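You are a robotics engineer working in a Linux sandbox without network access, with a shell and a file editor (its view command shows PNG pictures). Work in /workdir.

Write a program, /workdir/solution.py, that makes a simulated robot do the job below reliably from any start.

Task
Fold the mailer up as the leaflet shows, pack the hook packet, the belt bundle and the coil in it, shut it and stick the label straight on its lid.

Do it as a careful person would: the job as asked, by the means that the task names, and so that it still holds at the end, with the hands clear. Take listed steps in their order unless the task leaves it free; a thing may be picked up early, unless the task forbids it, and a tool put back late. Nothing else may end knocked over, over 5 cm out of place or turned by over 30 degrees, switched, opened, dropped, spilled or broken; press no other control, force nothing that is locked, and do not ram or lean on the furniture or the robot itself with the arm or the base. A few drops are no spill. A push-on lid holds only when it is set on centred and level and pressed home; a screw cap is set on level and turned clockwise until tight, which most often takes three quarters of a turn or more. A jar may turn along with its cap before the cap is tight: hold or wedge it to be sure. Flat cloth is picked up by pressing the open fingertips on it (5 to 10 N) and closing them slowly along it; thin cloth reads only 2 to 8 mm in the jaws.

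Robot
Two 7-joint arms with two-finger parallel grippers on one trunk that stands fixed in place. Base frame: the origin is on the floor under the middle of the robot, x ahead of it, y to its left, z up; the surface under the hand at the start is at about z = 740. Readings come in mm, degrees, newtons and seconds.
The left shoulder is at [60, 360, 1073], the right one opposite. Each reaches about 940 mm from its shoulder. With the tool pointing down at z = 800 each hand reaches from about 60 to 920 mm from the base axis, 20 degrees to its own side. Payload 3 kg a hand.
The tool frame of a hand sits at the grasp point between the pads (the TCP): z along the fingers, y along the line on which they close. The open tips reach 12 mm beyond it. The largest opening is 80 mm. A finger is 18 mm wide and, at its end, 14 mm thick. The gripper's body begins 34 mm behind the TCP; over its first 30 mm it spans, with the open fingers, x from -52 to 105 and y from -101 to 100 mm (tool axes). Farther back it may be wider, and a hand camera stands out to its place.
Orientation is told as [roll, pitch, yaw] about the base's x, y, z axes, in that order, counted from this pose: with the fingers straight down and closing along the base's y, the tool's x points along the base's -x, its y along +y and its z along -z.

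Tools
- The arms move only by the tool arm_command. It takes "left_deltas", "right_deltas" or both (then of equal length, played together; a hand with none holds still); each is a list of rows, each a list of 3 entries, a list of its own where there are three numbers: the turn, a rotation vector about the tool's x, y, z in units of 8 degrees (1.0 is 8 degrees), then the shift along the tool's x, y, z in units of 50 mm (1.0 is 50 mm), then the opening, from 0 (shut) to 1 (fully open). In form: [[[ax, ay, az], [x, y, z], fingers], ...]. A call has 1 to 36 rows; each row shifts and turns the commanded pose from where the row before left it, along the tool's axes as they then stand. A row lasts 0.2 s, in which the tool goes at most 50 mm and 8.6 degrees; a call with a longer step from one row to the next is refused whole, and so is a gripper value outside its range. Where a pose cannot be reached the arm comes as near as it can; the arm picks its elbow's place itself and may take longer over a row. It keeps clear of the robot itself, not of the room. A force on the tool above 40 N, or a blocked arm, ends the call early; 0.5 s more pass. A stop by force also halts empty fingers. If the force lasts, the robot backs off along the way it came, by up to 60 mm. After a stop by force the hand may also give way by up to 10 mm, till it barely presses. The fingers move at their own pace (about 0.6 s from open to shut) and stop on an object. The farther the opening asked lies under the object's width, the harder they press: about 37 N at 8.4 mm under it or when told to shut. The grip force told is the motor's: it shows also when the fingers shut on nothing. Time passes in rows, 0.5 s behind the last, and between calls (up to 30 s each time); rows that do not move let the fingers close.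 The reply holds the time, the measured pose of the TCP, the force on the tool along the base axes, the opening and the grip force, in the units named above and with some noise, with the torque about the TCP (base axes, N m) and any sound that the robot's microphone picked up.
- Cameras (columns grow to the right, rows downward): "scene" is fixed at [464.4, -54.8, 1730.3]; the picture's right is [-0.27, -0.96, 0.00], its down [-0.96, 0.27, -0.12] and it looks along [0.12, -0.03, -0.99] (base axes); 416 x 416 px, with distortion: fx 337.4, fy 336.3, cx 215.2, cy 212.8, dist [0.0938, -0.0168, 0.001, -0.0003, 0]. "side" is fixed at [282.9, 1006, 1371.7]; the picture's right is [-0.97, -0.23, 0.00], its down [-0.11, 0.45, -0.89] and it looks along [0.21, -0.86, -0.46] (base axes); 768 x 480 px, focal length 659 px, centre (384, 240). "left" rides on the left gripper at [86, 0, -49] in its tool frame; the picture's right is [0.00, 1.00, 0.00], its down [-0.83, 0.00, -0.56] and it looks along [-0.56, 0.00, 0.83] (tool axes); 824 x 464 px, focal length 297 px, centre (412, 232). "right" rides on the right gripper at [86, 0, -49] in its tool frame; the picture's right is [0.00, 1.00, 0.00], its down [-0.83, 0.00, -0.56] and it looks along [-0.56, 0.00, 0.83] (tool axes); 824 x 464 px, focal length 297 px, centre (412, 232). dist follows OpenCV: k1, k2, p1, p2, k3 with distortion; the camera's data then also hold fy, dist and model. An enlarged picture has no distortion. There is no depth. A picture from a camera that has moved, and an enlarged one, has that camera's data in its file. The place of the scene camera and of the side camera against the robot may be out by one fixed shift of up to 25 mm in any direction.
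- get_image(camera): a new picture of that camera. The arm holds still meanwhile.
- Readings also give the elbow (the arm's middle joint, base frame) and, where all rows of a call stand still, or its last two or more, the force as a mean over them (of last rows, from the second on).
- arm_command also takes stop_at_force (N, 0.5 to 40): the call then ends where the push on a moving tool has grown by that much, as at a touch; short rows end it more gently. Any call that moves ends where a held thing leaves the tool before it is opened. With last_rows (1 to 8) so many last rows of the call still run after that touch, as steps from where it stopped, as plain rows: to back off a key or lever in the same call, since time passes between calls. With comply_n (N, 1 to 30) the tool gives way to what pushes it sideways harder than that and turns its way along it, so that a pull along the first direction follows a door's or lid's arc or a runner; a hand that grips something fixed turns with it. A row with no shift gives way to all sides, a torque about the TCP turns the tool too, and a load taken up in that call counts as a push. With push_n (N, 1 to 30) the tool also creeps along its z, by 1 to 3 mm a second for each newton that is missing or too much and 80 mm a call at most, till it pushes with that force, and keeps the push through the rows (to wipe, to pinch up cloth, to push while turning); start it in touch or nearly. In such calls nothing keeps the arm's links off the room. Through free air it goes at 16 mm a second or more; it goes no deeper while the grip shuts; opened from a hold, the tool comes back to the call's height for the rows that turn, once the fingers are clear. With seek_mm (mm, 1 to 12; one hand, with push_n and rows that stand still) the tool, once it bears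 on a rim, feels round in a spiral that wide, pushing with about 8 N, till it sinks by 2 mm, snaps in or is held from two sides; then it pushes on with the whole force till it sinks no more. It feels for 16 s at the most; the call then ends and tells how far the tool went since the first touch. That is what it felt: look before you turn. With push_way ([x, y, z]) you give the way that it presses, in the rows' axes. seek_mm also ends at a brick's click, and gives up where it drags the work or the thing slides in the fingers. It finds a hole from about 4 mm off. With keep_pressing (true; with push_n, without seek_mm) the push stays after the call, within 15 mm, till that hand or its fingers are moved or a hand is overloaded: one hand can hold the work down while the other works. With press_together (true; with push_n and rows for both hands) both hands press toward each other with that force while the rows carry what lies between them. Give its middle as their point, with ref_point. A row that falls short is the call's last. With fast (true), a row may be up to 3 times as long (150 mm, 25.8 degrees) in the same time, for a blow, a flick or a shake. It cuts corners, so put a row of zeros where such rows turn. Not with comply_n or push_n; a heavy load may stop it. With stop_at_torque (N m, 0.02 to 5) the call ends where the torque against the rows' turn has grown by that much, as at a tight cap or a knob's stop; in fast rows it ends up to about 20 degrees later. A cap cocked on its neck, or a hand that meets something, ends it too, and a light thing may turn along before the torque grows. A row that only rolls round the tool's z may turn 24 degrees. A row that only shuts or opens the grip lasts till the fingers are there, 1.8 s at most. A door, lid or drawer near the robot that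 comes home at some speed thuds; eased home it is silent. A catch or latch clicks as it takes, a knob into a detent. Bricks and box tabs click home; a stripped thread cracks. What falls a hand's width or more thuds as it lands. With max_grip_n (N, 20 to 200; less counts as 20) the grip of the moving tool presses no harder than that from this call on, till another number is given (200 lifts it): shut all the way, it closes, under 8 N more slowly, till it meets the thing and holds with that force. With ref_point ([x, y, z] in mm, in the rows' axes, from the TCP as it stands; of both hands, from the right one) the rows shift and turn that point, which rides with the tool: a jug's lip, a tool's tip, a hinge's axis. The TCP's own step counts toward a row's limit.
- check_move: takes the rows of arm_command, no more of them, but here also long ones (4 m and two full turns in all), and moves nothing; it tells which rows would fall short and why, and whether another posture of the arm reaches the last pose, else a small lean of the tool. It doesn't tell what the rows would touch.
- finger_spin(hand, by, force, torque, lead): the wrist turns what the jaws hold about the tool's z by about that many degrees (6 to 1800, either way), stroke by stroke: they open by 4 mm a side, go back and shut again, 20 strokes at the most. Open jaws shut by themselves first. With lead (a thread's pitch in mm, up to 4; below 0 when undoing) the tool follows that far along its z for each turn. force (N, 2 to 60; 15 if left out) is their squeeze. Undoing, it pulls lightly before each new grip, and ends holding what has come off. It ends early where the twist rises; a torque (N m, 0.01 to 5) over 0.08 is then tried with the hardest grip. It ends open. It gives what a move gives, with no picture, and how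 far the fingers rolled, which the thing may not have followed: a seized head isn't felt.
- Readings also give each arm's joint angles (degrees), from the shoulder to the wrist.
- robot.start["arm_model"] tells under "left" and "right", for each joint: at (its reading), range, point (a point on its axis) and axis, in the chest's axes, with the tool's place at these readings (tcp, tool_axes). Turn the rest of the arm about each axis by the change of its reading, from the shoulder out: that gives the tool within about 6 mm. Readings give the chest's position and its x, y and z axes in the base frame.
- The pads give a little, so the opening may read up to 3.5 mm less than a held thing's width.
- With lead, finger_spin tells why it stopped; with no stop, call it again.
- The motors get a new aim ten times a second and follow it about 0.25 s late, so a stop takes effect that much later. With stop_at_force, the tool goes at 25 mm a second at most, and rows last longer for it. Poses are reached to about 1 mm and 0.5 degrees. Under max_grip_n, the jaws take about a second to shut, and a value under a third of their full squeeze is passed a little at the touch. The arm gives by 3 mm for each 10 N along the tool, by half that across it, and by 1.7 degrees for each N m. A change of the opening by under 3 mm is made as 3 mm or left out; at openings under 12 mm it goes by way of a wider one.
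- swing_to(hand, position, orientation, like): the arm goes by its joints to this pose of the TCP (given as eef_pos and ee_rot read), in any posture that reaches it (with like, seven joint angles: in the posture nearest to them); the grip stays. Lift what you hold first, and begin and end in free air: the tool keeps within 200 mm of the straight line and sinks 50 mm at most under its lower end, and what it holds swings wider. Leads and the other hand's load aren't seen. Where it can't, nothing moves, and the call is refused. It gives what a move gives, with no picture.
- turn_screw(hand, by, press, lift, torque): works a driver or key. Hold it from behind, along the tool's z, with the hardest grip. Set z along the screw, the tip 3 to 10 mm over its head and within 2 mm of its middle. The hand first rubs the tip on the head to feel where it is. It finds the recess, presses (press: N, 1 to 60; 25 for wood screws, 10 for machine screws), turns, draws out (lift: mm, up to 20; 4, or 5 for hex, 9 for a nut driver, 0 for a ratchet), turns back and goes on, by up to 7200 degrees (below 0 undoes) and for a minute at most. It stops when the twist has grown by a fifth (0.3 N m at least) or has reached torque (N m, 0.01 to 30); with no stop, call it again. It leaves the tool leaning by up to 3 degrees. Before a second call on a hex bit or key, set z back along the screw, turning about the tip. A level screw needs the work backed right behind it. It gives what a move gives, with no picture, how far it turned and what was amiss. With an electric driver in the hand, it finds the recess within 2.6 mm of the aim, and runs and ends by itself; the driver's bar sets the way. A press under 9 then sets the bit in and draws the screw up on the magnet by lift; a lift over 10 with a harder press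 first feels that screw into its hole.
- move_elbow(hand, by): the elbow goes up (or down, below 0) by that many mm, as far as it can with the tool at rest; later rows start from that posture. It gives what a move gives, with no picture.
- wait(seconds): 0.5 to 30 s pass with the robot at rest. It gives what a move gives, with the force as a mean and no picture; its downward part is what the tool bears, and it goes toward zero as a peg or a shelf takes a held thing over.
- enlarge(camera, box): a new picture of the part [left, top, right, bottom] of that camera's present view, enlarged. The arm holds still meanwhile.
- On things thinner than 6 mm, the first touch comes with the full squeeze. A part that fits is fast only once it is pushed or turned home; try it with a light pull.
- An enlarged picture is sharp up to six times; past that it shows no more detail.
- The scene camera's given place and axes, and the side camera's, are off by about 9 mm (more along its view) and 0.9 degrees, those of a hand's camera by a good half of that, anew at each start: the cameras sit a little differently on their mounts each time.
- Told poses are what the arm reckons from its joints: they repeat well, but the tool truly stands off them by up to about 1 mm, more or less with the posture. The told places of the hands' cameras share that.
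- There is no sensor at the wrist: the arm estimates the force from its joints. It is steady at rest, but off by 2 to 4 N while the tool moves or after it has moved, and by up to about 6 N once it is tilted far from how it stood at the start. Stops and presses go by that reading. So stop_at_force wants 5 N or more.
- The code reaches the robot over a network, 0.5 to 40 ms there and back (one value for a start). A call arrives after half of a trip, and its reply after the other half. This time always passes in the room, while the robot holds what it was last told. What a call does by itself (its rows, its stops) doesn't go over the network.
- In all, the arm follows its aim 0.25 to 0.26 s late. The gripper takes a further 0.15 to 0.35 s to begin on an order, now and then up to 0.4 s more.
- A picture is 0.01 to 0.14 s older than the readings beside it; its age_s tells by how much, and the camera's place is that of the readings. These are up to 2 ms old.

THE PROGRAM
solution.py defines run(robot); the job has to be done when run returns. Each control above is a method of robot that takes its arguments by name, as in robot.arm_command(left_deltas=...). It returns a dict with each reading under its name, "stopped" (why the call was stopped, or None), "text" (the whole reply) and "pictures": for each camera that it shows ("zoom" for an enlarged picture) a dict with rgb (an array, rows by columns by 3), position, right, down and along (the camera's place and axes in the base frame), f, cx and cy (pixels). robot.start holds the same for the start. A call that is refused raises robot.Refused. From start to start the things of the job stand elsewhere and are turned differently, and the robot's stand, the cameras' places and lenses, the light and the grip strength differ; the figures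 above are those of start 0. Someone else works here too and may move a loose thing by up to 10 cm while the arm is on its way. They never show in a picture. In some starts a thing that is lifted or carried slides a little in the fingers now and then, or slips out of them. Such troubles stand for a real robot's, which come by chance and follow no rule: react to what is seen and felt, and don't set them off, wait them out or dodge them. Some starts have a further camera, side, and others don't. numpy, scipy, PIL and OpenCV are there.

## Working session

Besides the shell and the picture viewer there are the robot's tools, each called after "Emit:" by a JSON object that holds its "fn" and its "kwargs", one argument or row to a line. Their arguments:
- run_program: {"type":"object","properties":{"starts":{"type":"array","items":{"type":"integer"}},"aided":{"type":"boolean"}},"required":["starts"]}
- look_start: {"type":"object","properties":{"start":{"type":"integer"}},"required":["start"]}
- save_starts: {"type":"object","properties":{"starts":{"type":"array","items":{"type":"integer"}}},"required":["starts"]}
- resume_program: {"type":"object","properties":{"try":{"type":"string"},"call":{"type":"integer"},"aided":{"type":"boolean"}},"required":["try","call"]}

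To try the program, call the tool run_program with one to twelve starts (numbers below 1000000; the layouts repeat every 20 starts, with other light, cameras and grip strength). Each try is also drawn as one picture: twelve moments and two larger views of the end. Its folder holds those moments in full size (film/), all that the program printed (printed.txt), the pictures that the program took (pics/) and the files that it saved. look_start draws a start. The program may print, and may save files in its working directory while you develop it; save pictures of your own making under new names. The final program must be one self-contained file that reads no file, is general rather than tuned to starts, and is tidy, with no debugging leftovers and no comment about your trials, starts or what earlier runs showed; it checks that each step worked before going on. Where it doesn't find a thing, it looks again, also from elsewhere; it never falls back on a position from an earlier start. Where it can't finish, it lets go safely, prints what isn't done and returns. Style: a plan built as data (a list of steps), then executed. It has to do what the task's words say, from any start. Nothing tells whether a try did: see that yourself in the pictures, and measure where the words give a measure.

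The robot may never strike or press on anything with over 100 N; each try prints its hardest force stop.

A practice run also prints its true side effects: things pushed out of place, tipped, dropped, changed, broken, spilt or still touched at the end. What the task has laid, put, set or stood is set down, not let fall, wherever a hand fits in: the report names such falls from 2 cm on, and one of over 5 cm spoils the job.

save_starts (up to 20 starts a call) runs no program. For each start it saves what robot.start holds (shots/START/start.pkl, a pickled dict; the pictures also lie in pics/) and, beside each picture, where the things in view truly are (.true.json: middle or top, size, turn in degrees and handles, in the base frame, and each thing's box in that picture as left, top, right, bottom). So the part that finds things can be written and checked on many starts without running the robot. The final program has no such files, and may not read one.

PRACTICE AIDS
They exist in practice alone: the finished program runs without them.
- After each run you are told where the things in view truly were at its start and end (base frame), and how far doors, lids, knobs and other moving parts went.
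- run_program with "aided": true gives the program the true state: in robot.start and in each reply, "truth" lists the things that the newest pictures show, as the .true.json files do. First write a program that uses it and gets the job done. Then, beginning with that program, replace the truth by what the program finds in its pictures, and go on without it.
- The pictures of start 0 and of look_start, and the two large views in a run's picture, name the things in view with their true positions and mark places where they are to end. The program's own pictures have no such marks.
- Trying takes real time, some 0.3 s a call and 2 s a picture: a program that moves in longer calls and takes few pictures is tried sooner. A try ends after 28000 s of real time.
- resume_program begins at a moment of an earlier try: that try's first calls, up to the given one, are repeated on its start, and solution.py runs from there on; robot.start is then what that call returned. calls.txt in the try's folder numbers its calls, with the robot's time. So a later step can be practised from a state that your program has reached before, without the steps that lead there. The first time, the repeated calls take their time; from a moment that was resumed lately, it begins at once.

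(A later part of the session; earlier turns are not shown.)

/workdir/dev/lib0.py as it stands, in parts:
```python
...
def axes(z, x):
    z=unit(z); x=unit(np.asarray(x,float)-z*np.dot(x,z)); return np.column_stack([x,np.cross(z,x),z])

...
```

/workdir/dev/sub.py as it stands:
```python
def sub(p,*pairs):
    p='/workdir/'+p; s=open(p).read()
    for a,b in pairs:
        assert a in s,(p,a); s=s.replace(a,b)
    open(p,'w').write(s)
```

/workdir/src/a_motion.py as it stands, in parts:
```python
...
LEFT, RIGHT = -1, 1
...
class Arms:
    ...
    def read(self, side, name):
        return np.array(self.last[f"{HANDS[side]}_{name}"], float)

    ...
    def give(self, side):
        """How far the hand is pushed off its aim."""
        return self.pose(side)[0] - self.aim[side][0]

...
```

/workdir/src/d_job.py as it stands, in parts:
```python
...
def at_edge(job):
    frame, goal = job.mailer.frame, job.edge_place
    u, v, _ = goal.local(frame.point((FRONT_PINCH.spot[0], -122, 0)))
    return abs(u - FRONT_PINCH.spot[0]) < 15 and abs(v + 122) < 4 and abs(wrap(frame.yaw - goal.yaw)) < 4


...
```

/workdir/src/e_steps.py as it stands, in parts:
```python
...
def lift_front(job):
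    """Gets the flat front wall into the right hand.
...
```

```bash
cd /workdir; dev/L 093_start111 3 120 200 | sed -E 's/J\[[^]]*\] ?//g' | grep -v "^   J" | head -120
```

```text
== 3 fold the front wall up
 52 132.3  L[0,0,0] w79.5 >384,190,741 y-90 t0 
 53 133.8  R[-1,-1,0] w79.9 >384,190,741 y-90 t0 
 54 138.4 lift_front:1303/wrapped L[1,0,0] w0.0 R[-1,2,1] w79.9 >384,190,741 y-90 t0 
 55 139.5 lift_front:1304/wrapped R[-1,2,1] w79.9 >384,190,742 y-90 t0 
 56 144.5 lift_front:1305/wrapped L[7,3,0] w0.0 m2 >381,190,742 y-89 t0 
 57 146.4 lift_front:1310/wrapped R[-4,0,0] w79.9 >381,189,767 y-89 t11 ba=4 li=4 fl=2
 58 150.3 lift_front:1312/wrapped L[0,-1,0] w0.0 R[-1,2,1] w79.9 >486,187,769 y-89 t10 
 59 152.1 lift_front:1314/wrapped L[0,-1,0] w0.0 R[1,1,0] w79.9 >489,180,769 y-88 t9 
 60 157.6 lift_front:1315/wrapped R[3,1,3] w3.0 >471,178,749 y-88 t7 fr=32 ba=7 li=1
 61 161.5 lift_front:1316/wrapped L[0,0,-1] w0.0 >471,178,749 y-89 t7 
HALF 56
 62 163.4 wrapped:1972 R[1,1,2] w3.0 >487,177,744 y-89 t1 fr=45 ba=1
 63 165.8 leave:334/wrapped R[0,2,0] w71.8 >493,177,742 y-89 t0 fr=22
 64 167.1 leave:335/wrapped R[1,1,1] w71.8 >493,177,742 y-89 t0 
!! Trouble at 'fold the front wall up': test
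 65 168.6 let_go:967 R[1,1,1] w79.9 >493,177,742 y-89 t0 
 66 170.7 let_go:969 R[1,1,1] w79.9 >493,177,742 y-89 t0 
 67 172.5 let_go:967 L[0,0,-1] w30.0 >493,177,742 y-89 t0 
 68 174.0 let_go:969 L[0,0,0] w30.0 >493,177,742 y-89 t0 
 69 176.6 views:908/look L[1,0,-1] w79.9 R[-2,2,1] w79.9 >493,177,742 y-89 t0 
LOOK True [0.97, 0.98] 6.7s at [493.6, 176.5, -88.5] off [0.6, -0.5, 0.5] tilt 0 | fr 21/22 | true fr=22
 72 182.9  L[1,1,0] w79.9 >493,177,742 y-89 t0 
 73 184.8  R[0,0,1] w79.9 >493,177,742 y-89 t0 
 74 188.2 take:324/fold_front R[0,1,1] w71.8 >493,177,742 y-89 t0 
 75 191.1 take:325/fold_front R[0,1,1] w0.0 >516,179,742 y-88 t0 
!! Trouble at 'fold the front wall up': there is no card in the fingers
 76 192.8 let_go:967 R[0,1,1] w30.0 >516,179,742 y-88 t0 
 77 195.3 let_go:969 R[1,1,0] w30.0 >516,179,742 y-88 t0 
 78 197.7 views:908/look L[0,2,0] w79.9 R[1,0,1] w79.5 >516,179,742 y-88 t0 
LOOK True [0.96, 0.96] 4.8s at [516.7, 178.5, -87.5] off [0.7, -0.5, 0.5] tilt 0 | fr 21/22 | true fr=22
 81 203.3  L[-1,1,0] w79.9 >516,179,742 y-88 t0 
 82 205.1  R[0,1,0] w79.5 >516,179,742 y-88 t0 
 83 208.4 take:324/fold_front R[0,2,2] w71.4 >516,179,742 y-88 t0 
 84 211.6 take:325/fold_front R[0,1,2] w0.0 >545,181,742 y-86 t0 
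!! Trouble at 'fold the front wall up': there is no card in the fingers
 85 213.3 let_go:967 R[0,1,2] w30.0 >545,181,742 y-86 t0 
 86 215.8 let_go:969 R[0,0,1] w30.0 >545,181,742 y-86 t0 
 87 218.2 views:908/look L[0,-1,-1] w79.9 R[0,2,0] w79.9 >545,181,742 y-86 t0 
LOOK True [0.97, 0.97] 5.2s at [545.4, 181.0, -86.2] off [0.4, -0.0, -0.2] tilt 0 | fr 21/22 | true fr=22
 90 224.2  L[0,-1,-1] w79.9 >545,181,742 y-86 t0 
 91 225.4  R[0,1,1] w79.9 >545,181,742 y-86 t0 
 92 228.7 take:324/fold_front R[0,1,0] w71.8 >545,181,742 y-86 t0 
 93 231.8 take:325/fold_front R[-1,1,1] w2.2 >572,185,747 y-85 t2 
 94 233.9 fold_front:1333/wrapped R[2,1,0] w0.0 m55 >531,192,742 y-89 t0  stopped in row 8 (right hand): the held thing left the tool
!! Trouble at 'fold the front wall up': stopped in row 8 (right hand): the held thing left the tool
 95 235.6 let_go:967 R[1,0,0] w30.0 >531,192,742 y-89 t0 
 96 238.0 let_go:969 R[2,1,1] w30.0 >531,192,742 y-89 t0 
 97 240.3 views:908/look L[1,0,-2] w79.9 R[-1,1,1] w79.9 >531,192,742 y-89 t0 
LOOK True [0.97, 0.97] 5.9s at [531.6, 191.8, -89.0] off [0.6, -0.2, -0.0] tilt 0 | fr 20/22 | true fr=22
100 246.9  L[1,0,-2] w79.9 >531,192,742 y-89 t0 
101 247.8  R[0,1,1] w79.9 >531,192,742 y-89 t0 
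102 251.3 take:324/fold_front R[0,2,1] w72.2 >531,192,742 y-89 t0 
103 254.4 take:325/fold_front R[0,2,0] w0.0 >561,194,742 y-88 t0 
!! Trouble at 'fold the front wall up': there is no card in the fingers
104 256.2 let_go:967 R[0,2,0] w30.0 >561,194,742 y-88 t0 
105 258.7 let_go:969 R[0,2,1] w30.0 >561,194,742 y-88 t0 
106 261.0 views:908/look L[0,0,-1] w79.9 R[0,0,1] w79.9 >561,194,742 y-88 t0 
LOOK True [0.97, 0.97] 5.6s at [561.3, 193.6, -87.9] off [0.3, -0.4, 0.1] tilt 0 | fr 21/22 | true fr=22
109 267.6  L[0,0,-1] w79.9 >561,194,742 y-88 t0 
110 268.3  R[0,0,1] w79.9 >561,194,742 y-88 t0 
111 271.6 take:324/fold_front R[0,2,1] w71.8 >561,194,742 y-88 t0 
112 275.0 take:325/fold_front R[0,0,0] w0.0 >584,196,741 y-87 t0 
!! Trouble at 'fold the front wall up': there is no card in the fingers
113 276.7 let_go:967 R[0,0,0] w30.0 >584,196,741 y-87 t0 
114 279.2 let_go:969 R[0,1,0] w30.0 >584,196,741 y-87 t0 
115 281.6 views:908/look L[-1,0,-1] w79.9 R[-1,1,0] w79.9 >584,196,741 y-87 t0 
LOOK True [0.97, 0.97] 5.7s at [584.4, 196.0, -87.0] off [0.4, 0.0, -0.0] tilt 0 | fr 20/22 | true fr=22
118 289.3  L[2,1,0] w79.9 >584,196,741 y-87 t0 
119 290.5  R[0,2,0] w79.9 >584,196,741 y-87 t0 
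120 293.8 take:324/fold_front R[0,1,1] w72.2 >584,196,741 y-87 t0 
121 297.2 take:325/fold_front R[1,2,1] w0.0 >607,199,741 y-87 t0 
!! Trouble at 'fold the front wall up': there is no card in the fingers
122 298.9 let_go:967 R[1,2,1] w30.0 >607,199,741 y-87 t0 
123 301.4 let_go:969 R[-1,1,0] w30.0 >607,199,741 y-87 t0 
124 303.7 views:908/look L[-1,0,-1] w79.9 R[0,0,0] w79.9 >607,199,741 y-87 t0 
LOOK True [0.95, 0.95] 4.6s at [607.3, 198.3, -86.3] off [0.3, -0.7, 0.7] tilt 0 | fr 20/22 | true fr=22
127 309.7  L[0,1,-1] w79.9 >607,199,741 y-87 t0 
128 311.0  R[0,0,1] w79.9 >607,199,741 y-87 t0 
129 314.4 take:324/fold_front R[0,1,1] w72.2 >607,199,741 y-87 t0 
130 317.5 take:325/fold_front R[2,2,4] w3.0 >617,200,741 y-87 t0 fr=42
131 322.9 fold_front:1333/wrapped R[3,2,13] w2.6 m7 >487,192,741 y-90 t0 fr=128
132 332.4 wait:338/fold_front R[3,2,12] w2.6 >487,192,741 y-90 t0 
133 335.5 fold_front:1335/wrapped R[-4,-1,17] w2.6 m8 >487,193,742 y-90 t0 fr=82
134 337.9 leave:334/fold_front R[-1,1,1] w39.6 m8 >488,193,742 y-90 t0 fr=76
135 339.3 leave:335/fold_front R[-1,1,0] w39.6 >488,193,742 y-90 t0 
136 341.8 views:908/look L[2,1,0] w79.9 R[0,0,2] w79.5 >488,193,742 y-90 t0 
LOOK True [0.96] 2.1s at [488.5, 192.8, -89.8] off [0.5, -0.2, 0.2] tilt 0 | fr 73/76 | true fr=76
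!! ok to step 3
```

```bash
cd /workdir; sed -n 1,215p src/e_steps.py
```

```text
# ---------------------------------------------------------------- front and back walls

FRONT_PINCH = Pinch("front", (40, -103), 90, 0)
WING_PINCH = Pinch(("wing", LEFT), (-129, 188), -25, -115)
FLAP_PINCH = Pinch("flap", (52, 270), -90, 0)
FRONT_HOLDS = {side: Pinch("front", (70 * side, -102), 90 + 15 * side, 90 - 75 * side) for side in HANDS}


def closing(start, end=0):
    """Openings for shutting the hand in steps, so that one finger can be kept in place meanwhile."""
    return [*np.arange(start - 10, end + 15, -10.0), end]


def lift_front(job):
    """Gets the flat front wall into the right hand.

    A finger reaches down past the overhanging edge and lifts it while the left hand backs the blank's far end;
    the hand then leans until the edge rests on that finger, and shuts."""
    arms, frame, place, low = job.arms, job.mailer.frame, job.flat_place, job.stop_height
    edge = panel_point("front", (FRONT_PINCH.spot[0], -122, -CARD / 2), job.mailer.folds)

    def stop(frame, slack, z, rows=1):
        return frame.way((-106 - max(slack, 0), 222 + slack, z), tool(-90, 12, -90), 0, at=(9, 0, TIP), rows=rows)

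    def lip(frame, slack, z, lean, depth, gap=OPEN, rows=1):
        spot = (edge[0], edge[1] - slack, max(z, edge[2]))
        return finger_way(frame, NEAR, spot, tool(0, lean, -90), gap, depth, rows)

    arms.travel({LEFT: [stop(frame, 8, z) for z in (130, 9)], RIGHT: [lip(frame, 6, z, 10, 6) for z in (130, 12)]})
    arms.work({RIGHT: [lip(frame, 5, 0, 10, 6), lip(frame, 0, 0, 10, 6)]})
    arms.work({LEFT: [stop(frame, 8, 6, 2), stop(frame, 6, low + 0.5, 5), stop(frame, 0, low + 0.5, 4),
                      stop(frame, -7.5, low, 10), Way()]})
    job.stop_height = max(low - 0.6, -0.7)
    if (arms.give(LEFT) - arms.give(RIGHT)) @ frame.axes[:, 1] < 2.8:
        raise Failed("the finger slips over the blank's far edge")
    arms.work({RIGHT: [lip(frame, -1, 50, 20, 6, rows=7)]})
    job.mailer.frame = place
    arms.work({LEFT: [stop(frame, -7.5, low + 1, 3), stop(place, -7.5, low + 1, 14)],
               RIGHT: [Way(), lip(place, -1, 50, 48, 6)]})
    arms.work({LEFT: [stop(place, -7.5, low + 0.5)], RIGHT: [lip(place, -1, 50, 48, 20, rows=6)]})
    arms.work({RIGHT: [lip(place, -1, 58, 48, 20, gap, 3) for gap in closing(OPEN)] + [Way(rows=4)]})
    arms.travel({LEFT: [stop(place, 15, 5), stop(place, 15, 150), place.way((-260, 120, 220), tool(-130))]})
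    arms.check_grip(RIGHT)
    job.stop_height = low


def fold_front(job):
    """Folds the front wall well over, so that it springs back to nearly upright."""
    arms, place, angle = job.arms, job.flat_place, job.mailer.angle("front")
    if angle > 20:
        job.doubts["front"] = 12.0
        arms.take(RIGHT, FRONT_PINCH.way(job.mailer.frame, {"front": max(angle, 48)}, 72))
    elif at_edge(job):
        lift_front(job)
    else:
        return slide_blank(job)
    job.mailer.frame = place
    job.expect({"front": 77})
    arms.work({RIGHT: [FRONT_PINCH.way(place, {"front": fold}, rows=3) for fold in (60, 75, 90, 105, 118, 128)]})
    arms.wait(9)
    arms.work({RIGHT: [FRONT_PINCH.way(place, {"front": fold}, rows=2) for fold in (110, 95, 80)]})
    arms.leave(RIGHT, 40)


def wing_way(frame, back, lid, wing=0, gap=0, rows=3):
    return WING_PINCH.way(frame, {"back": back, "lid": lid, ("wing", LEFT): wing}, gap, rows)


def presser(frame, z, rows=1):
    """The open right hand on the flat right side of the blank."""
    return frame.way((215, 0, z), tool(0), 66, rows=rows)


def lift_wing(job):
    """The right hand tilts the blank by its front wall, so that the left hand can take the flat lid by a wing."""
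    arms, frame, front = job.arms, job.flat_place, {"front": job.mailer.angle("front")}
    arms.take(RIGHT, FRONT_PINCH.way(job.mailer.frame, front, 50))
    job.mailer.frame = frame
    rolled, pitched = frame.turned(about_y(12), (175, 0, 0)), frame.turned(about_x(18), (0, -54, 0))
    arms.work({RIGHT: [FRONT_PINCH.way(frame, front), FRONT_PINCH.way(rolled, front, rows=6)]})
    arms.take(LEFT, wing_way(rolled.moved(0, 0, -8), 0, 0, 20, OPEN, 1))
    arms.work({LEFT: [wing_way(pitched, 0, 0, 25, rows=8)], RIGHT: [FRONT_PINCH.way(pitched, front)]})
    arms.leave(RIGHT, 40, 60)
    arms.travel({RIGHT: [presser(frame, 110), presser(frame, 50)]})
    arms.work({LEFT: [wing_way(frame.moved(0, 4, 0), 30, 0, 25, rows=8)], RIGHT: [presser(frame, 6)]})


def fold_back(job):
    """Swings the lid over by its wing until the back wall takes a set, and bends the lid back meanwhile."""
    arms, start = job.arms, job.mailer.angle("back")
    if start < 30:
        lift_wing(job)
    else:
        arms.travel({RIGHT: [presser(job.mailer.frame, z) for z in (150, 10)]})
    frame = job.mailer.frame
    arms.work({RIGHT: [presser(frame, -3, 7)]})
    arms.bear_down(RIGHT, 10.5)
    if start >= 30:
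        arms.take(LEFT, WING_PINCH.way(frame, job.mailer.folds, 70))
    job.expect({"back": 86, "lid": -28, ("back ear", LEFT): -20, ("back ear", RIGHT): -20})
    inward = 1.0
    for stroke in ([(45, 0, 12), (60, -3), (75, -3), (90, -12)], [(110, -30)], [(122, -42)], [(131, -51)],
                   [(139, -58)], [(146, -60)], [(152, -62)], [(157, -64)], [(162, -66)]):
        ways = [wing_way(frame.moved(0, *(-inward * ray(folds[0]))), *folds) for folds in stroke if folds[0] > start]
        arms.work({LEFT: ways or [Way()]})
        back = stroke[-1][0]
        strain = (arms.give(LEFT) @ frame.axes)[1:] @ ray(back) - 1
        if back <= 90:
            inward -= strain
        elif back < 140:
            frame = frame.moved(0, np.clip(strain / ray(back)[0], -6, 6), 0)
        elif arms.read(LEFT, "contact_force")[2] > 20:
            arms.wait(3)
            if arms.read(LEFT, "contact_force")[2] > 25:
                break
    arms.wait(10)
    arms.work({LEFT: [wing_way(frame, *folds) for folds in ((140, -56), (120, -42), (100, -32), (88, -26))]})
    arms.leave(LEFT, 30, 60)
    arms.travel({RIGHT: [presser(frame, 140)]})


# ---------------------------------------------------------------- ears and side walls

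EAR_IN = 58.0        # an ear that is folded in farther than this no longer shows against the bench


def hold_front(job, side):
    """Pinches the front wall upright, brings it to the work place and presses it down; gives the hand's pose."""
    arms, hold, upright = job.arms, FRONT_HOLDS[side], {"front": 90}
    leaning_out = 55 * ray(job.mailer.angle("front"))[0]
    arms.take(side, hold.way(job.mailer.frame.moved(0, -leaning_out, 0), upright, 50))
    arms.work({side: [hold.way(job.place, upright, rows=4)]})
    job.mailer.frame = job.place
    job.doubts.update(dict.fromkeys(["lid"] if job.locked else ["front", "back", "lid"], 6.0))
    return arms.bear_down(side)


def hook(frame, side, u, v, z, gap=70, rows=1):
    """The hand reaching in from one side, leaning far out; its far finger is at v."""
    return finger_way(frame, FAR, (side * u, v, z), tool(90 + 90 * side, 50, 90 - 90 * side), gap, rows=rows)


def nudge_back(job, side):
    """Draws a back wall that leans outward upright again by the lid's wing."""
    arms, frame = job.arms, job.place
    if job.mailer.angle("back") < 89:
        behind = panel_point("lid", (0, 170, 0), job.mailer.folds)[1] + 30
        above = hook(frame, side, 200, 20, 170)
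        arms.travel({side: [above, hook(frame, side, 200, behind, 110), hook(frame, side, 139, behind, 103)]})
        arms.work({side: [hook(frame, side, 139, 90, 103, rows=3), hook(frame, side, 139, 59, 103, rows=4)]})
        arms.travel({side: [hook(frame, side, 139, 110, 103, rows=8), hook(frame, side, 200, 110, 120), above]})
        job.expect({"back": 86}, 6.0)


def hook_back_ear(job, side):
    """Brings a back ear out from under the lid's wing."""
    arms, frame = job.arms, job.place
    arms.travel({side: [hook(frame, side, u, 98, z) for u, z in ((200, 110), (185, 40), (133, 20))]})
    stroke = ((133, 56, 70), (127, 38, 50), (116, 24, 30))
    arms.work({side: [hook(frame, side, u, v, 20, gap, 3) for u, v, gap in stroke] + [Way(rows=5)]})
    arms.travel({side: [hook(frame, side, *place, 30) for place in ((135, 45, 20), (185, 45, 60), (200, 30, 120))]})


def push_ear(job, side, end, wall):
    """Sweeps an ear far over with the shut fingers, so that it springs back to square."""
    arms, frame = job.arms, job.place
    ear = ("back ear" if end == FAR else "front ear", side)

    def way(angle, out=0, up=0, rows=1):
        lean = np.interp(angle, [-25, 0, 45, 110], [38, 33, 20, 5]) if end == FAR else 0
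        height = np.interp(angle, [30, 110], [40, 35]) if end == FAR else 36
        radius = np.interp(angle, [0, 60, 90, 120], [37, 33, 35, 31])
        axes = about_y(side * np.interp(angle, [60, 120], [0, 4])) @ tool(-90, lean, -90)
        touch = panel_point(ear, (side * (100 + radius), end * (54 + height), -CARD / 2),
                            {"front": wall, "back": wall, ear: angle})
        corner = (end * np.interp(angle, [75, 105], [9, -9]), -side * np.sign(axes[0, 1]) * 14, TIP)
        return frame.way(touch + [side * out, 0, up], axes, 0, at=corner, rows=rows)

    first, last = (15, 154) if end == FAR else (-16, 158)
    job.expect({ear: 90})
    arms.travel({side: [way(first, 30, 70), way(first, 25)]})
    arms.work({side: [way(angle, rows=2) for angle in (first, 30, 60, 80, 100, 120, 140, last)]})
    arms.wait(6)
    arms.travel({side: [way(130), way(105), way(105, 45), way(105, 70, 80)]})


def fold_ears(job, side):
    hold_front(job, -side)
    if job.mailer.angle(("back ear", side)) < 30:
        hook_back_ear(job, side)
    job.arms.travel({side: [job.place.way((side * 190, -40, 130), tool(-90), 0)]})
    for end, ear, wall in ((NEAR, "front ear", 90), (FAR, "back ear", 83)):
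        if job.mailer.angle((ear, side)) < EAR_IN:
            push_ear(job, side, end, wall)
    job.arms.leave(-side)


def leading(frame, side, u, z, lean=0, gap=70, rows=3):
    """The hand across a side of the mailer; the place is that of the outer corner of its inner finger."""
    axes = about_y(side * lean) @ tool(-90)
    return frame.way((side * u, -3, z), axes, gap, at=(0, -side * np.sign(axes[0, 1]) * (gap / 2 + 14), TIP), rows=rows)


def roll_side(job, side, held):
    """The holding hand tilts the mailer; one finger goes under the flat side, lifts it and pushes it over the ears."""
    arms, frame = job.arms, job.place
    arms.travel({side: [leading(frame, side, 270, 130, 20, rows=1)]})
    arms.work({-side: [frame.carrying(held, frame.turned(about_y(-12 * side), (-155 * side, 0, 0)), 10)]})
    arms.travel({side: [leading(frame, side, 262, 60, 20, rows=1)]})
    arms.work({side: [leading(frame, side, 231, 60, 20)]})
    arms.work({side: [leading(frame, side, 211, 63, 20)], -side: [replace(held, rows=10)]})
    arms.bear_down(-side)
    arms.work({side: [leading(frame, side, *place) for place in (
```

```bash
cd /workdir; for r in 093_start116 093_start100; do echo "#### $r"; dev/L $r 3 120 170 | sed -E 's/J\[[^]]*\] ?//g' | grep -v "^   J" | grep -E "LOOK|!!|take:325|lift_front|stopped|HALF" | head -50; done
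```

```text
#### 093_start116
 55 142.3 lift_front:1303/wrapped L[0,0,2] w0.0 R[2,-1,0] w80.0 >483,130,742 y-89 t0 
 56 143.5 lift_front:1304/wrapped R[1,-2,0] w80.0 >483,130,742 y-89 t0 
 57 148.4 lift_front:1305/wrapped L[7,2,0] w0.0 m3 >481,130,742 y-89 t0 
 58 150.3 lift_front:1310/wrapped R[-2,-2,0] w80.0 >481,130,766 y-89 t11 ba=4 li=5 fl=2
 59 154.2 lift_front:1312/wrapped L[-1,-1,1] w0.0 R[2,-1,-3] w80.0 >503,128,770 y-89 t10 
 60 155.9 lift_front:1314/wrapped L[0,-1,1] w0.0 R[3,-3,-2] w80.0 >506,122,769 y-87 t9 li=3
 61 161.5 lift_front:1315/wrapped R[2,-3,-2] w2.6 >488,118,749 y-89 t7 fr=32 ba=7 li=0
 62 165.2 lift_front:1316/wrapped L[1,-1,-1] w0.0 >487,117,749 y-89 t7 
HALF 56
!! Trouble at 'fold the front wall up': test
LOOK True [0.96, 0.96] 9.8s at [498.2, 113.8, -90.2] off [0.2, -1.2, -0.2] tilt 0 | fr 22/22 | true fr=22
 76 195.7 take:325/fold_front R[2,-2,-3] w0.0 >522,116,741 y-89 t0 
!! Trouble at 'fold the front wall up': there is no card in the fingers
LOOK True [0.97, 0.97] 9.1s at [522.4, 115.3, -89.4] off [0.4, -0.7, -0.4] tilt 0 | fr 21/22 | true fr=22
 85 216.0 take:325/fold_front R[1,-1,-1] w0.0 >546,118,742 y-88 t0 
!! Trouble at 'fold the front wall up': there is no card in the fingers
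LOOK True [0.98, 0.98] 4.9s at [547.4, 116.7, -88.5] off [1.4, -1.3, -0.5] tilt 0 | fr 21/22 | true fr=22
 94 237.7 take:325/fold_front R[3,-2,-2] w0.0 >571,119,742 y-88 t0 
!! Trouble at 'fold the front wall up': there is no card in the fingers
LOOK True [0.97, 0.97] 5.1s at [572.0, 118.4, -87.6] off [1.0, -0.6, 0.4] tilt 0 | fr 21/22 | true fr=22
103 258.4 take:325/fold_front R[2,-1,-2] w0.0 >596,122,741 y-87 t0 
!! Trouble at 'fold the front wall up': there is no card in the fingers
LOOK True [0.97, 0.97] 5.4s at [596.6, 120.6, -86.7] off [0.6, -1.4, 0.3] tilt 0 | fr 20/22 | true fr=22
112 281.2 take:325/fold_front R[4,-3,1] w2.9 >612,123,741 y-87 t0 fr=39
113 285.6 fold_front:1333/wrapped R[0,5,7] w5.8 m27 >539,135,741 y-90 t0 fr=80 stopped in row 20 (right hand): 40N
114 287.1 fold_front:1333/wrapped L[-1,-1,-1] w79.8 R[1,1,3] w5.2 m25 >537,135,741 y-90 t0 fr=87 stopped in row 5 (right hand): the force on the tool passed its limit at 
115 288.5 fold_front:1333/wrapped L[1,0,1] w79.8 R[2,3,5] w4.3 m25 >532,135,742 y-90 t0 fr=96 stopped in row 5 (right hand): the force on the tool passed its limit at 45 
116 289.9 fold_front:1333/wrapped L[0,-1,0] w79.8 R[2,3,3] w3.8 m23 >527,135,742 y-90 t0 fr=105 stopped in row 5 (right hand): the force on the tool passed its limit at 4
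!! Trouble at 'fold the front wall up': stopped in row 5 (right hand): the force on the tool passed its limit at 44 N (the readings are from after the stop)
LOOK True [0.98, 0.98] 5.0s at [552.6, 134.3, -88.8] off [0.6, -0.7, 0.2] tilt 0 | fr 51/52 | true fr=52
125 313.1 take:325/fold_front R[3,-1,-2] w2.6 >552,135,742 y-89 t0 
LOOK True [0.97] 1.9s at [506.9, 130.4, -89.9] off [0.9, -0.6, 0.1] tilt 0 | fr 73/75 | true fr=75
!! ok to step 3
#### 093_start100
 54 136.9 lift_front:1303/wrapped L[1,1,0] w0.0 R[0,0,1] w79.8 >435,30,742 y-91 t0 
 55 138.0 lift_front:1304/wrapped R[0,-1,1] w79.8 >435,30,742 y-91 t0 
 56 143.0 lift_front:1305/wrapped L[8,4,0] w0.0 m4 >431,29,742 y-90 t0 
 57 144.9 lift_front:1310/wrapped R[-2,-3,1] w80.0 m2 >430,29,765 y-90 t11 ba=4 li=5 fl=2
 58 148.9 lift_front:1312/wrapped L[1,1,0] w0.0 R[1,0,0] w79.8 >477,25,769 y-89 t10 
 59 150.6 lift_front:1314/wrapped L[1,1,2] w0.0 R[2,-1,-1] w79.8 >480,18,769 y-87 t9 
 60 156.2 lift_front:1315/wrapped R[2,-2,2] w2.8 >462,15,749 y-88 t6 fr=34 li=0
 61 159.9 lift_front:1316/wrapped L[2,0,0] w0.0 >462,15,749 y-88 t6 
HALF 56
!! Trouble at 'fold the front wall up': test
LOOK True [0.98, 0.98] 6.1s at [489.0, 15.2, -87.9] off [-0.0, 0.2, 0.1] tilt 0 | fr 22/23 | true fr=23
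 75 190.0 take:325/fold_front R[1,-1,1] w0.0 >512,17,742 y-87 t0 
!! Trouble at 'fold the front wall up': there is no card in the fingers
LOOK True [0.98, 0.98] 6.0s at [511.4, 16.4, -87.0] off [-0.6, -0.6, 0.0] tilt 0 | fr 23/23 | true fr=23
 84 210.4 take:325/fold_front R[1,-1,2] w0.0 >534,19,742 y-86 t0 
!! Trouble at 'fold the front wall up': there is no card in the fingers
LOOK True [0.97, 0.97] 10.5s at [533.4, 18.5, -86.1] off [-0.6, -0.5, -0.1] tilt 0 | fr 22/23 | true fr=23
 93 232.1 take:325/fold_front R[2,-1,2] w0.0 >557,21,741 y-85 t0 
!! Trouble at 'fold the front wall up': there is no card in the fingers
LOOK True [0.98, 0.98] 7.6s at [556.2, 20.8, -85.2] off [-0.8, -0.2, -0.2] tilt 0 | fr 22/23 | true fr=23
102 252.7 take:325/fold_front R[3,-3,4] w2.5 >568,23,741 y-85 t0 fr=42
LOOK True [0.99] 2.1s at [478.0, 31.7, -90.2] off [-1.0, -0.3, -0.2] tilt 0 | fr 74/76 | true fr=76
!! ok to step 3
```

```bash
cd /workdir; ls -d runs/093*; for r in 093_start67 093_start113 093_start112 093_start129; do echo "#### $r"; dev/L $r 3 120 150 | sed -E 's/J\[[^]]*\] ?//g' | grep -v "^   J" | sed -n '/HALF/,$p' | grep -E "LOOK|!!|take:325|lift_front|stopped|HALF|SNAP" | head -30; done; cat dev/e9.py
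```

```text
runs/093_start100
runs/093_start111
runs/093_start112
runs/093_start113
runs/093_start116
runs/093_start117
runs/093_start129
runs/093_start67
#### 093_start67
#### 093_start113
HALF 64
!! Trouble at 'fold the front wall up': test
LOOK True [0.98, 0.98] 8.6s at [469.4, -4.2, -88.3] off [-1.6, -0.2, -0.3] tilt 0 | fr 26/27 | true fr=27
 89 228.5 take:325/fold_front R[-1,1,0] w2.3 >494,-3,743 y-88 t1 fr=30
 90 231.5 fold_front:1333/wrapped R[0,0,-1] w0.0 m39 >516,9,742 y-90 t0 fr=26 stopped in row 13 (right hand): the held thin
!! Trouble at 'fold the front wall up': stopped in row 13 (right hand): the held thing left the tool
LOOK True [0.98, 0.98] 5.6s at [514.4, 9.8, -90.0] off [-1.6, 0.8, -0.0] tilt 0 | fr 26/26 | true fr=26
 99 255.3 take:325/fold_front R[1,-1,3] w2.8 >520,9,741 y-90 t0 fr=45
LOOK True [0.98] 2.1s at [465.7, 10.5, -90.3] off [-1.3, 0.5, -0.3] tilt 0 | fr 74/75 | true fr=75
!! ok to step 3
#### 093_start112
HALF 48
!! Trouble at 'fold the front wall up': test
LOOK True [0.98, 0.99] 8.3s at [524.6, 151.4, -90.1] off [-1.4, 0.4, -0.1] tilt 0 | fr 19/19 | true fr=19
LOOK True [0.97] 1.1s at [434.8, 171.3, -90.9] off [-1.2, 1.3, 0.1] tilt 0 |  | true fr=17
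 77 194.6 lift_front:1303/fold_front L[1,-2,2] w0.0 R[0,0,1] w79.6 >436,170,742 y-91 t0 
 78 195.5 lift_front:1304/fold_front R[-2,2,1] w79.6 >437,171,742 y-91 t0 
 79 200.5 lift_front:1305/fold_front L[7,2,2] w0.0 m3 R[-6,-1,2] w79.9 m3 >433,170,741 y-91 t0 
 80 202.4 lift_front:1310/fold_front R[-2,1,0] w79.9 >430,168,751 y-90 t6 fr=24 ba=3 li=3
 81 206.4 lift_front:1312/fold_front L[0,-1,1] w0.0 R[0,0,2] w79.6 >526,164,755 y-89 t7 fr=21
 82 208.1 lift_front:1314/fold_front L[0,0,1] w0.0 R[0,0,1] w79.6 >529,158,755 y-87 t6 
 83 213.7 lift_front:1315/fold_front R[2,-1,3] w2.9 >523,149,748 y-87 t4 fr=35 li=0
 84 217.4 lift_front:1316/fold_front L[1,-1,2] w0.0 >522,149,748 y-87 t4 
LOOK True [0.98] 2.4s at [529.3, 144.1, -90.1] off [-0.7, 1.1, -0.1] tilt 0 | fr 73/75 | true fr=75
!! ok to step 3
#### 093_start129
HALF 48
!! Trouble at 'fold the front wall up': test
LOOK True [0.06, 0.05, 0.81, 0.94] 17.5s at [402.7, 175.8, -89.9] off [0.7, 0.8, 0.1] tilt 0 | fr 19/17 | true fr=17
LOOK True [0.93] 2.6s at [384.6, 189.7, -89.5] off [0.6, -0.3, 0.5] tilt 0 |  | true fr=17
 85 215.8 lift_front:1303/fold_front L[-2,1,1] w0.0 R[0,0,0] w79.8 >384,190,742 y-90 t0 
 86 216.8 lift_front:1304/fold_front R[1,-1,-1] w79.8 >387,190,742 y-89 t0 
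 87 221.7 lift_front:1305/fold_front L[6,2,-1] w0.0 m3 >383,189,741 y-89 t0 
 88 223.6 lift_front:1310/fold_front R[-1,-1,-1] w80.1 >381,189,751 y-89 t6 fr=24 ba=3
 89 227.5 lift_front:1312/fold_front L[-1,2,1] w0.0 R[1,0,-3] w79.8 >501,186,754 y-89 t6 fr=21
 90 229.3 lift_front:1314/fold_front L[0,2,1] w0.0 R[-1,-1,-2] w79.8 >504,181,753 y-87 t6 
 91 234.8 lift_front:1315/fold_front R[0,0,-3] w2.8 >500,174,747 y-88 t4 fr=35
 92 238.5 lift_front:1316/fold_front L[-2,0,-2] w0.0 >500,174,747 y-88 t3 
LOOK True [0.96] 2.9s at [505.1, 171.3, -89.9] off [0.1, 0.3, 0.1] tilt 0 | fr 73/75 | true fr=75
!! ok to step 3
def half(job,R):
    st=PLAN[3]; act=st.act; n=[0]; pick_=int(R.start['left_eef_pos'][0])%3
    def wrapped(job):
        if n[0]==0 and at_edge(job):
            n[0]=1; lift_front(job); place=job.flat_place; job.mailer.frame=place; job.expect({"front":77})
            top=(48,56,64)[pick_]; log('HALF',top)
            job.arms.work({RIGHT:[FRONT_PINCH.way(place,{"front":top},rows=4),FRONT_PINCH.way(place,{"front":48},rows=3)]})
            job.arms.leave(RIGHT,72)
            raise Failed('test')
        act(job)
    st.act=wrapped
```

```bash
cd /workdir; cat src/f_plan.py; grep -n "def at_edge" -A8 src/d_job.py
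```

```text
# ---------------------------------------------------------------- the plan

@dataclass
class Step:
    """Something to do, the check that it is done, the arms' postures for it, and how often to try.

    The job may still come off after a step that is not vital has failed."""
    name: str
    act: Callable
    done: Callable
    postures: dict
    tries: int = 3
    look: Callable = Job.look
    vital: bool = True


def folded_to(least, *creases):
    return lambda job: all(job.mailer.angle(crease) >= least for crease in creases)


def wall_stands(job, side):
    return side in job.locked and job.mailer.angle(("outer", side)) > 78


def packing(item):
    return [Step(f"pack the {item.name}", partial(pack, item=item), lambda job: item in job.packed,
                 {LEFT: ELBOW_OUT}, tries=5, look=look_inside),
            Step("keep the side walls free", draw_in, lambda job: not strays(job),
                 {LEFT: ELBOW_OUT, RIGHT: ELBOW_UP}, look=look_inside, vital=False)]


BOTH_UP = {LEFT: ELBOW_UP, RIGHT: ELBOW_UP}
PLAN = [
    Step("find everything", survey, lambda job: job.spot is not None, {}, tries=2),
    Step("move the loose things aside", clear_the_way, way_is_clear, {LEFT: ELBOW_OUT}, tries=5),
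    Step("slide the blank to the bench's edge", slide_blank, at_edge, BOTH_UP, tries=8),
    Step("fold the front wall up", fold_front, folded_to(65, "front"), BOTH_UP, tries=14),
    Step("fold the back wall up", fold_back, folded_to(80, "back"), {LEFT: ELBOW_UP, RIGHT: ELBOW_OUT}),
    *[Step(f"fold the {HANDS[side]} ears in", partial(fold_ears, side=side),
           folded_to(EAR_IN, ("front ear", side), ("back ear", side)), {side: ELBOW_IN, -side: ELBOW_OUT})
      for side in (LEFT, RIGHT)],
    *[Step(f"roll and lock the {HANDS[side]} wall", partial(fold_side, side=side),
           partial(wall_stands, side=side), {side: ELBOW_UP, -side: ELBOW_OUT}, tries=4)
      for side in (RIGHT, LEFT)],
    *[step for item in ITEMS for step in packing(item)],
    Step("fold the left wing in", partial(fold_wing, side=LEFT), folded_to(84, ("wing", LEFT)),
         {LEFT: ELBOW_UP, RIGHT: ELBOW_OUT}),
    Step("fold the right wing in", partial(fold_wing, side=RIGHT), folded_to(84, ("wing", RIGHT)),
         {LEFT: ELBOW_IN, RIGHT: ELBOW_UP}),
    Step("fold the tuck flap", fold_flap, folded_to(32, "flap"), {LEFT: ELBOW_IN, RIGHT: ELBOW_OUT}),
    Step("shut the lid", shut_lid, lambda job: job.shut and job.mailer.angle("lid") > 78,
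         {LEFT: ELBOW_IN, RIGHT: ELBOW_OUT}, tries=4),
    Step("stick the label on", stick_label, lambda job: job.labelled, {RIGHT: ELBOW_OUT},
         tries=4, look=look_at_label),
]


def carry_out(job, step):
    """Acts and looks until the step's check holds; raises Failed if it never does."""
    postures = step.postures
    for _ in range(step.tries):
        if step.done(job):
            return
        earlier = [dict(job.mailer.folds)] if job.mailer else []
        try:
            for side, posture in postures.items():
                job.arms.swing(side, posture)
            step.act(job)
        except (Failed, job.arms.robot.Refused) as reason:
            print(f"Trouble at '{step.name}': {reason}")
            job.let_go()
            job.earlier = earlier
            if BLOCKED in str(reason):
                postures = BOTH_UP if postures is step.postures else step.postures
        if job.mailer:
            step.look(job)
    if step.vital and not step.done(job):
        raise Failed("the check does not hold")


def run(robot):
    job = Job(robot)
    for index, step in enumerate(PLAN):
        try:
            carry_out(job, step)
        except (Failed, robot.Refused) as reason:
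            job.let_go()
            print(f"Gave up ({reason}). Not done: {'; '.join(rest.name for rest in PLAN[index:])}.")
            return
    print("The mailer is folded, packed, shut and labelled.")
225:def at_edge(job):
226-    frame, goal = job.mailer.frame, job.edge_place
227-    u, v, _ = goal.local(frame.point((FRONT_PINCH.spot[0], -122, 0)))
228-    return abs(u - FRONT_PINCH.spot[0]) < 15 and abs(v + 122) < 4 and abs(wrap(frame.yaw - goal.yaw)) < 4
229-
230-
231-def slide_blank(job):
232-    """Makes the next stroke of the blank's way to the bench's edge."""
233-    arms, eyes = job.arms, job.eyes
```

```bash
cd /workdir; python3 - <<'E'
exec(open('/workdir/dev/sub.py').read())
sub('src/e_steps.py',
("    if angle > 20:\n        job.doubts","    if angle > 35:\n        job.doubts"),
("    elif at_edge(job):\n        lift_front(job)","    elif angle > 12 or at_edge(job):\n        lift_front(job)"),
("    if (arms.give(LEFT) - arms.give(RIGHT)) @ frame.axes[:, 1] < 2.8:","    if edge[2] < 12 and (arms.give(LEFT) - arms.give(RIGHT)) @ frame.axes[:, 1] < 2.8:"))
E
sed -i 's/top=(48,56,64)\[pick_\]/top=(56,68,78)[pick_]/' dev/e9.py
sed -n 1,60p dev/dev.sh; grep -n "def look" -A48 src/d_job.py | head -120
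```

```text
#!/bin/bash
# usage: dev/dev.sh 'args for dev_run' [extra file]
cd /workdir; { cat src/*.py dev/harness.py $2; echo "def run(robot): dev_run(robot,$1)"; } > solution.py; python3 -m py_compile solution.py
71:    def look(self):
72-        """Draws both hands back to the mailer's sides and finds it anew."""
73-        views = []
74-        for swing in (0, 35, -35):
75-            views += self.views({side: self.beside(side, swing) for side in HANDS})
76-            if self.find_mailer(views):
77-                return
78-        raise Failed("the mailer is not to be found")
79-
80-    def find_mailer(self, views):
81-        """Fits the mailer as it is expected and, after a mishap, also as it was earlier."""
82-        def fit(frame, shift):
83-            return max((self.eyes.mailer(views, Mailer(frame, folds), self.doubts, shift)
84-                        for folds in [self.mailer.folds, *self.earlier]), key=lambda found: found[1])
85-
86-        mailer, share = fit(self.mailer.frame, 6.0)
87-        if share < 0.6:
88-            flat = self.mailer.angle("back") < 20 and self.eyes.blank(views)
89-            mailer, share = fit(flat.frame, 6.0) if flat else fit(self.mailer.frame, 50.0)
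90-        if share >= 0.6:
91-            self.mailer, self.doubts, self.earlier = mailer, {}, []
92-        return share >= 0.6
93-
94-    def hover(self, side, way):
95-        """Sends a hand to way(mailer's frame), and anew while the other hand sees that the mailer has been moved."""
96-        for _ in range(5):
97-            before = self.mailer
98-            self.arms.travel({side: [way(before.frame)]})
99-            self.find_mailer([self.eyes.view(-side)])
100-            if norm(self.mailer.frame.origin - before.frame.origin) < 6:
101-                self.mailer = before
102-                return before.frame
103-        raise Failed("the mailer does not stay where it is seen")
104-
105-    def crowding(self, frame, zones, margin=30.0):
106-        """Grows as these zones of a frame come within the margin of the feeder."""
107-        return max(0.0, margin - min(distance_to(zone, frame, self.feeder).min() for zone in zones)) ** 2
108-
109-    def blank_crowding(self, frame):
110-        """Grows as the flat blank comes near the feeder, the leaflet or the robot."""
111-        x = frame.point([(u, v, 0) for us, vs in BLANK_ZONES for u in us for v in vs])[:, 0]
112-        return self.crowding(frame, BLANK_ZONES) + max(0.0, x.max() + 10 - self.back, ROBOT_FRONT - x.min()) ** 2
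113-
114-    def let_go(self):
115-        """Sets down what the hands carry, opens them and lifts them clear, wherever they are."""
116-        arms = self.arms
117-        for side in sorted(HANDS, key=lambda side: arms.width(side) < 5):
118-            arms.aim[side] = arms.pose(side)
119-            if arms.tip(side)[2] < BENCH + 220:
--
419:def look_inside(job):
420-    """Sees from above what lies in the mailer."""
421-    frame = job.mailer.frame
422-    job.arms.visit({RIGHT: job.beside(RIGHT)})
423-    job.arms.travel({LEFT: [frame.way((0, 5, 150), tool(-90), OPEN)]})
424-    found = job.eyes.contents(job.eyes.view(LEFT), frame)
425-    job.packed = set(found)
426-    job.items.update(found)
427-    job.look()
```

```bash
cd /workdir; dev/dev.sh 'truth_folds=False,last=3,before=half' dev/e9.py; tail -1 solution.py
```

```text
def run(robot): dev_run(robot,truth_folds=False,last=3,before=half)
```

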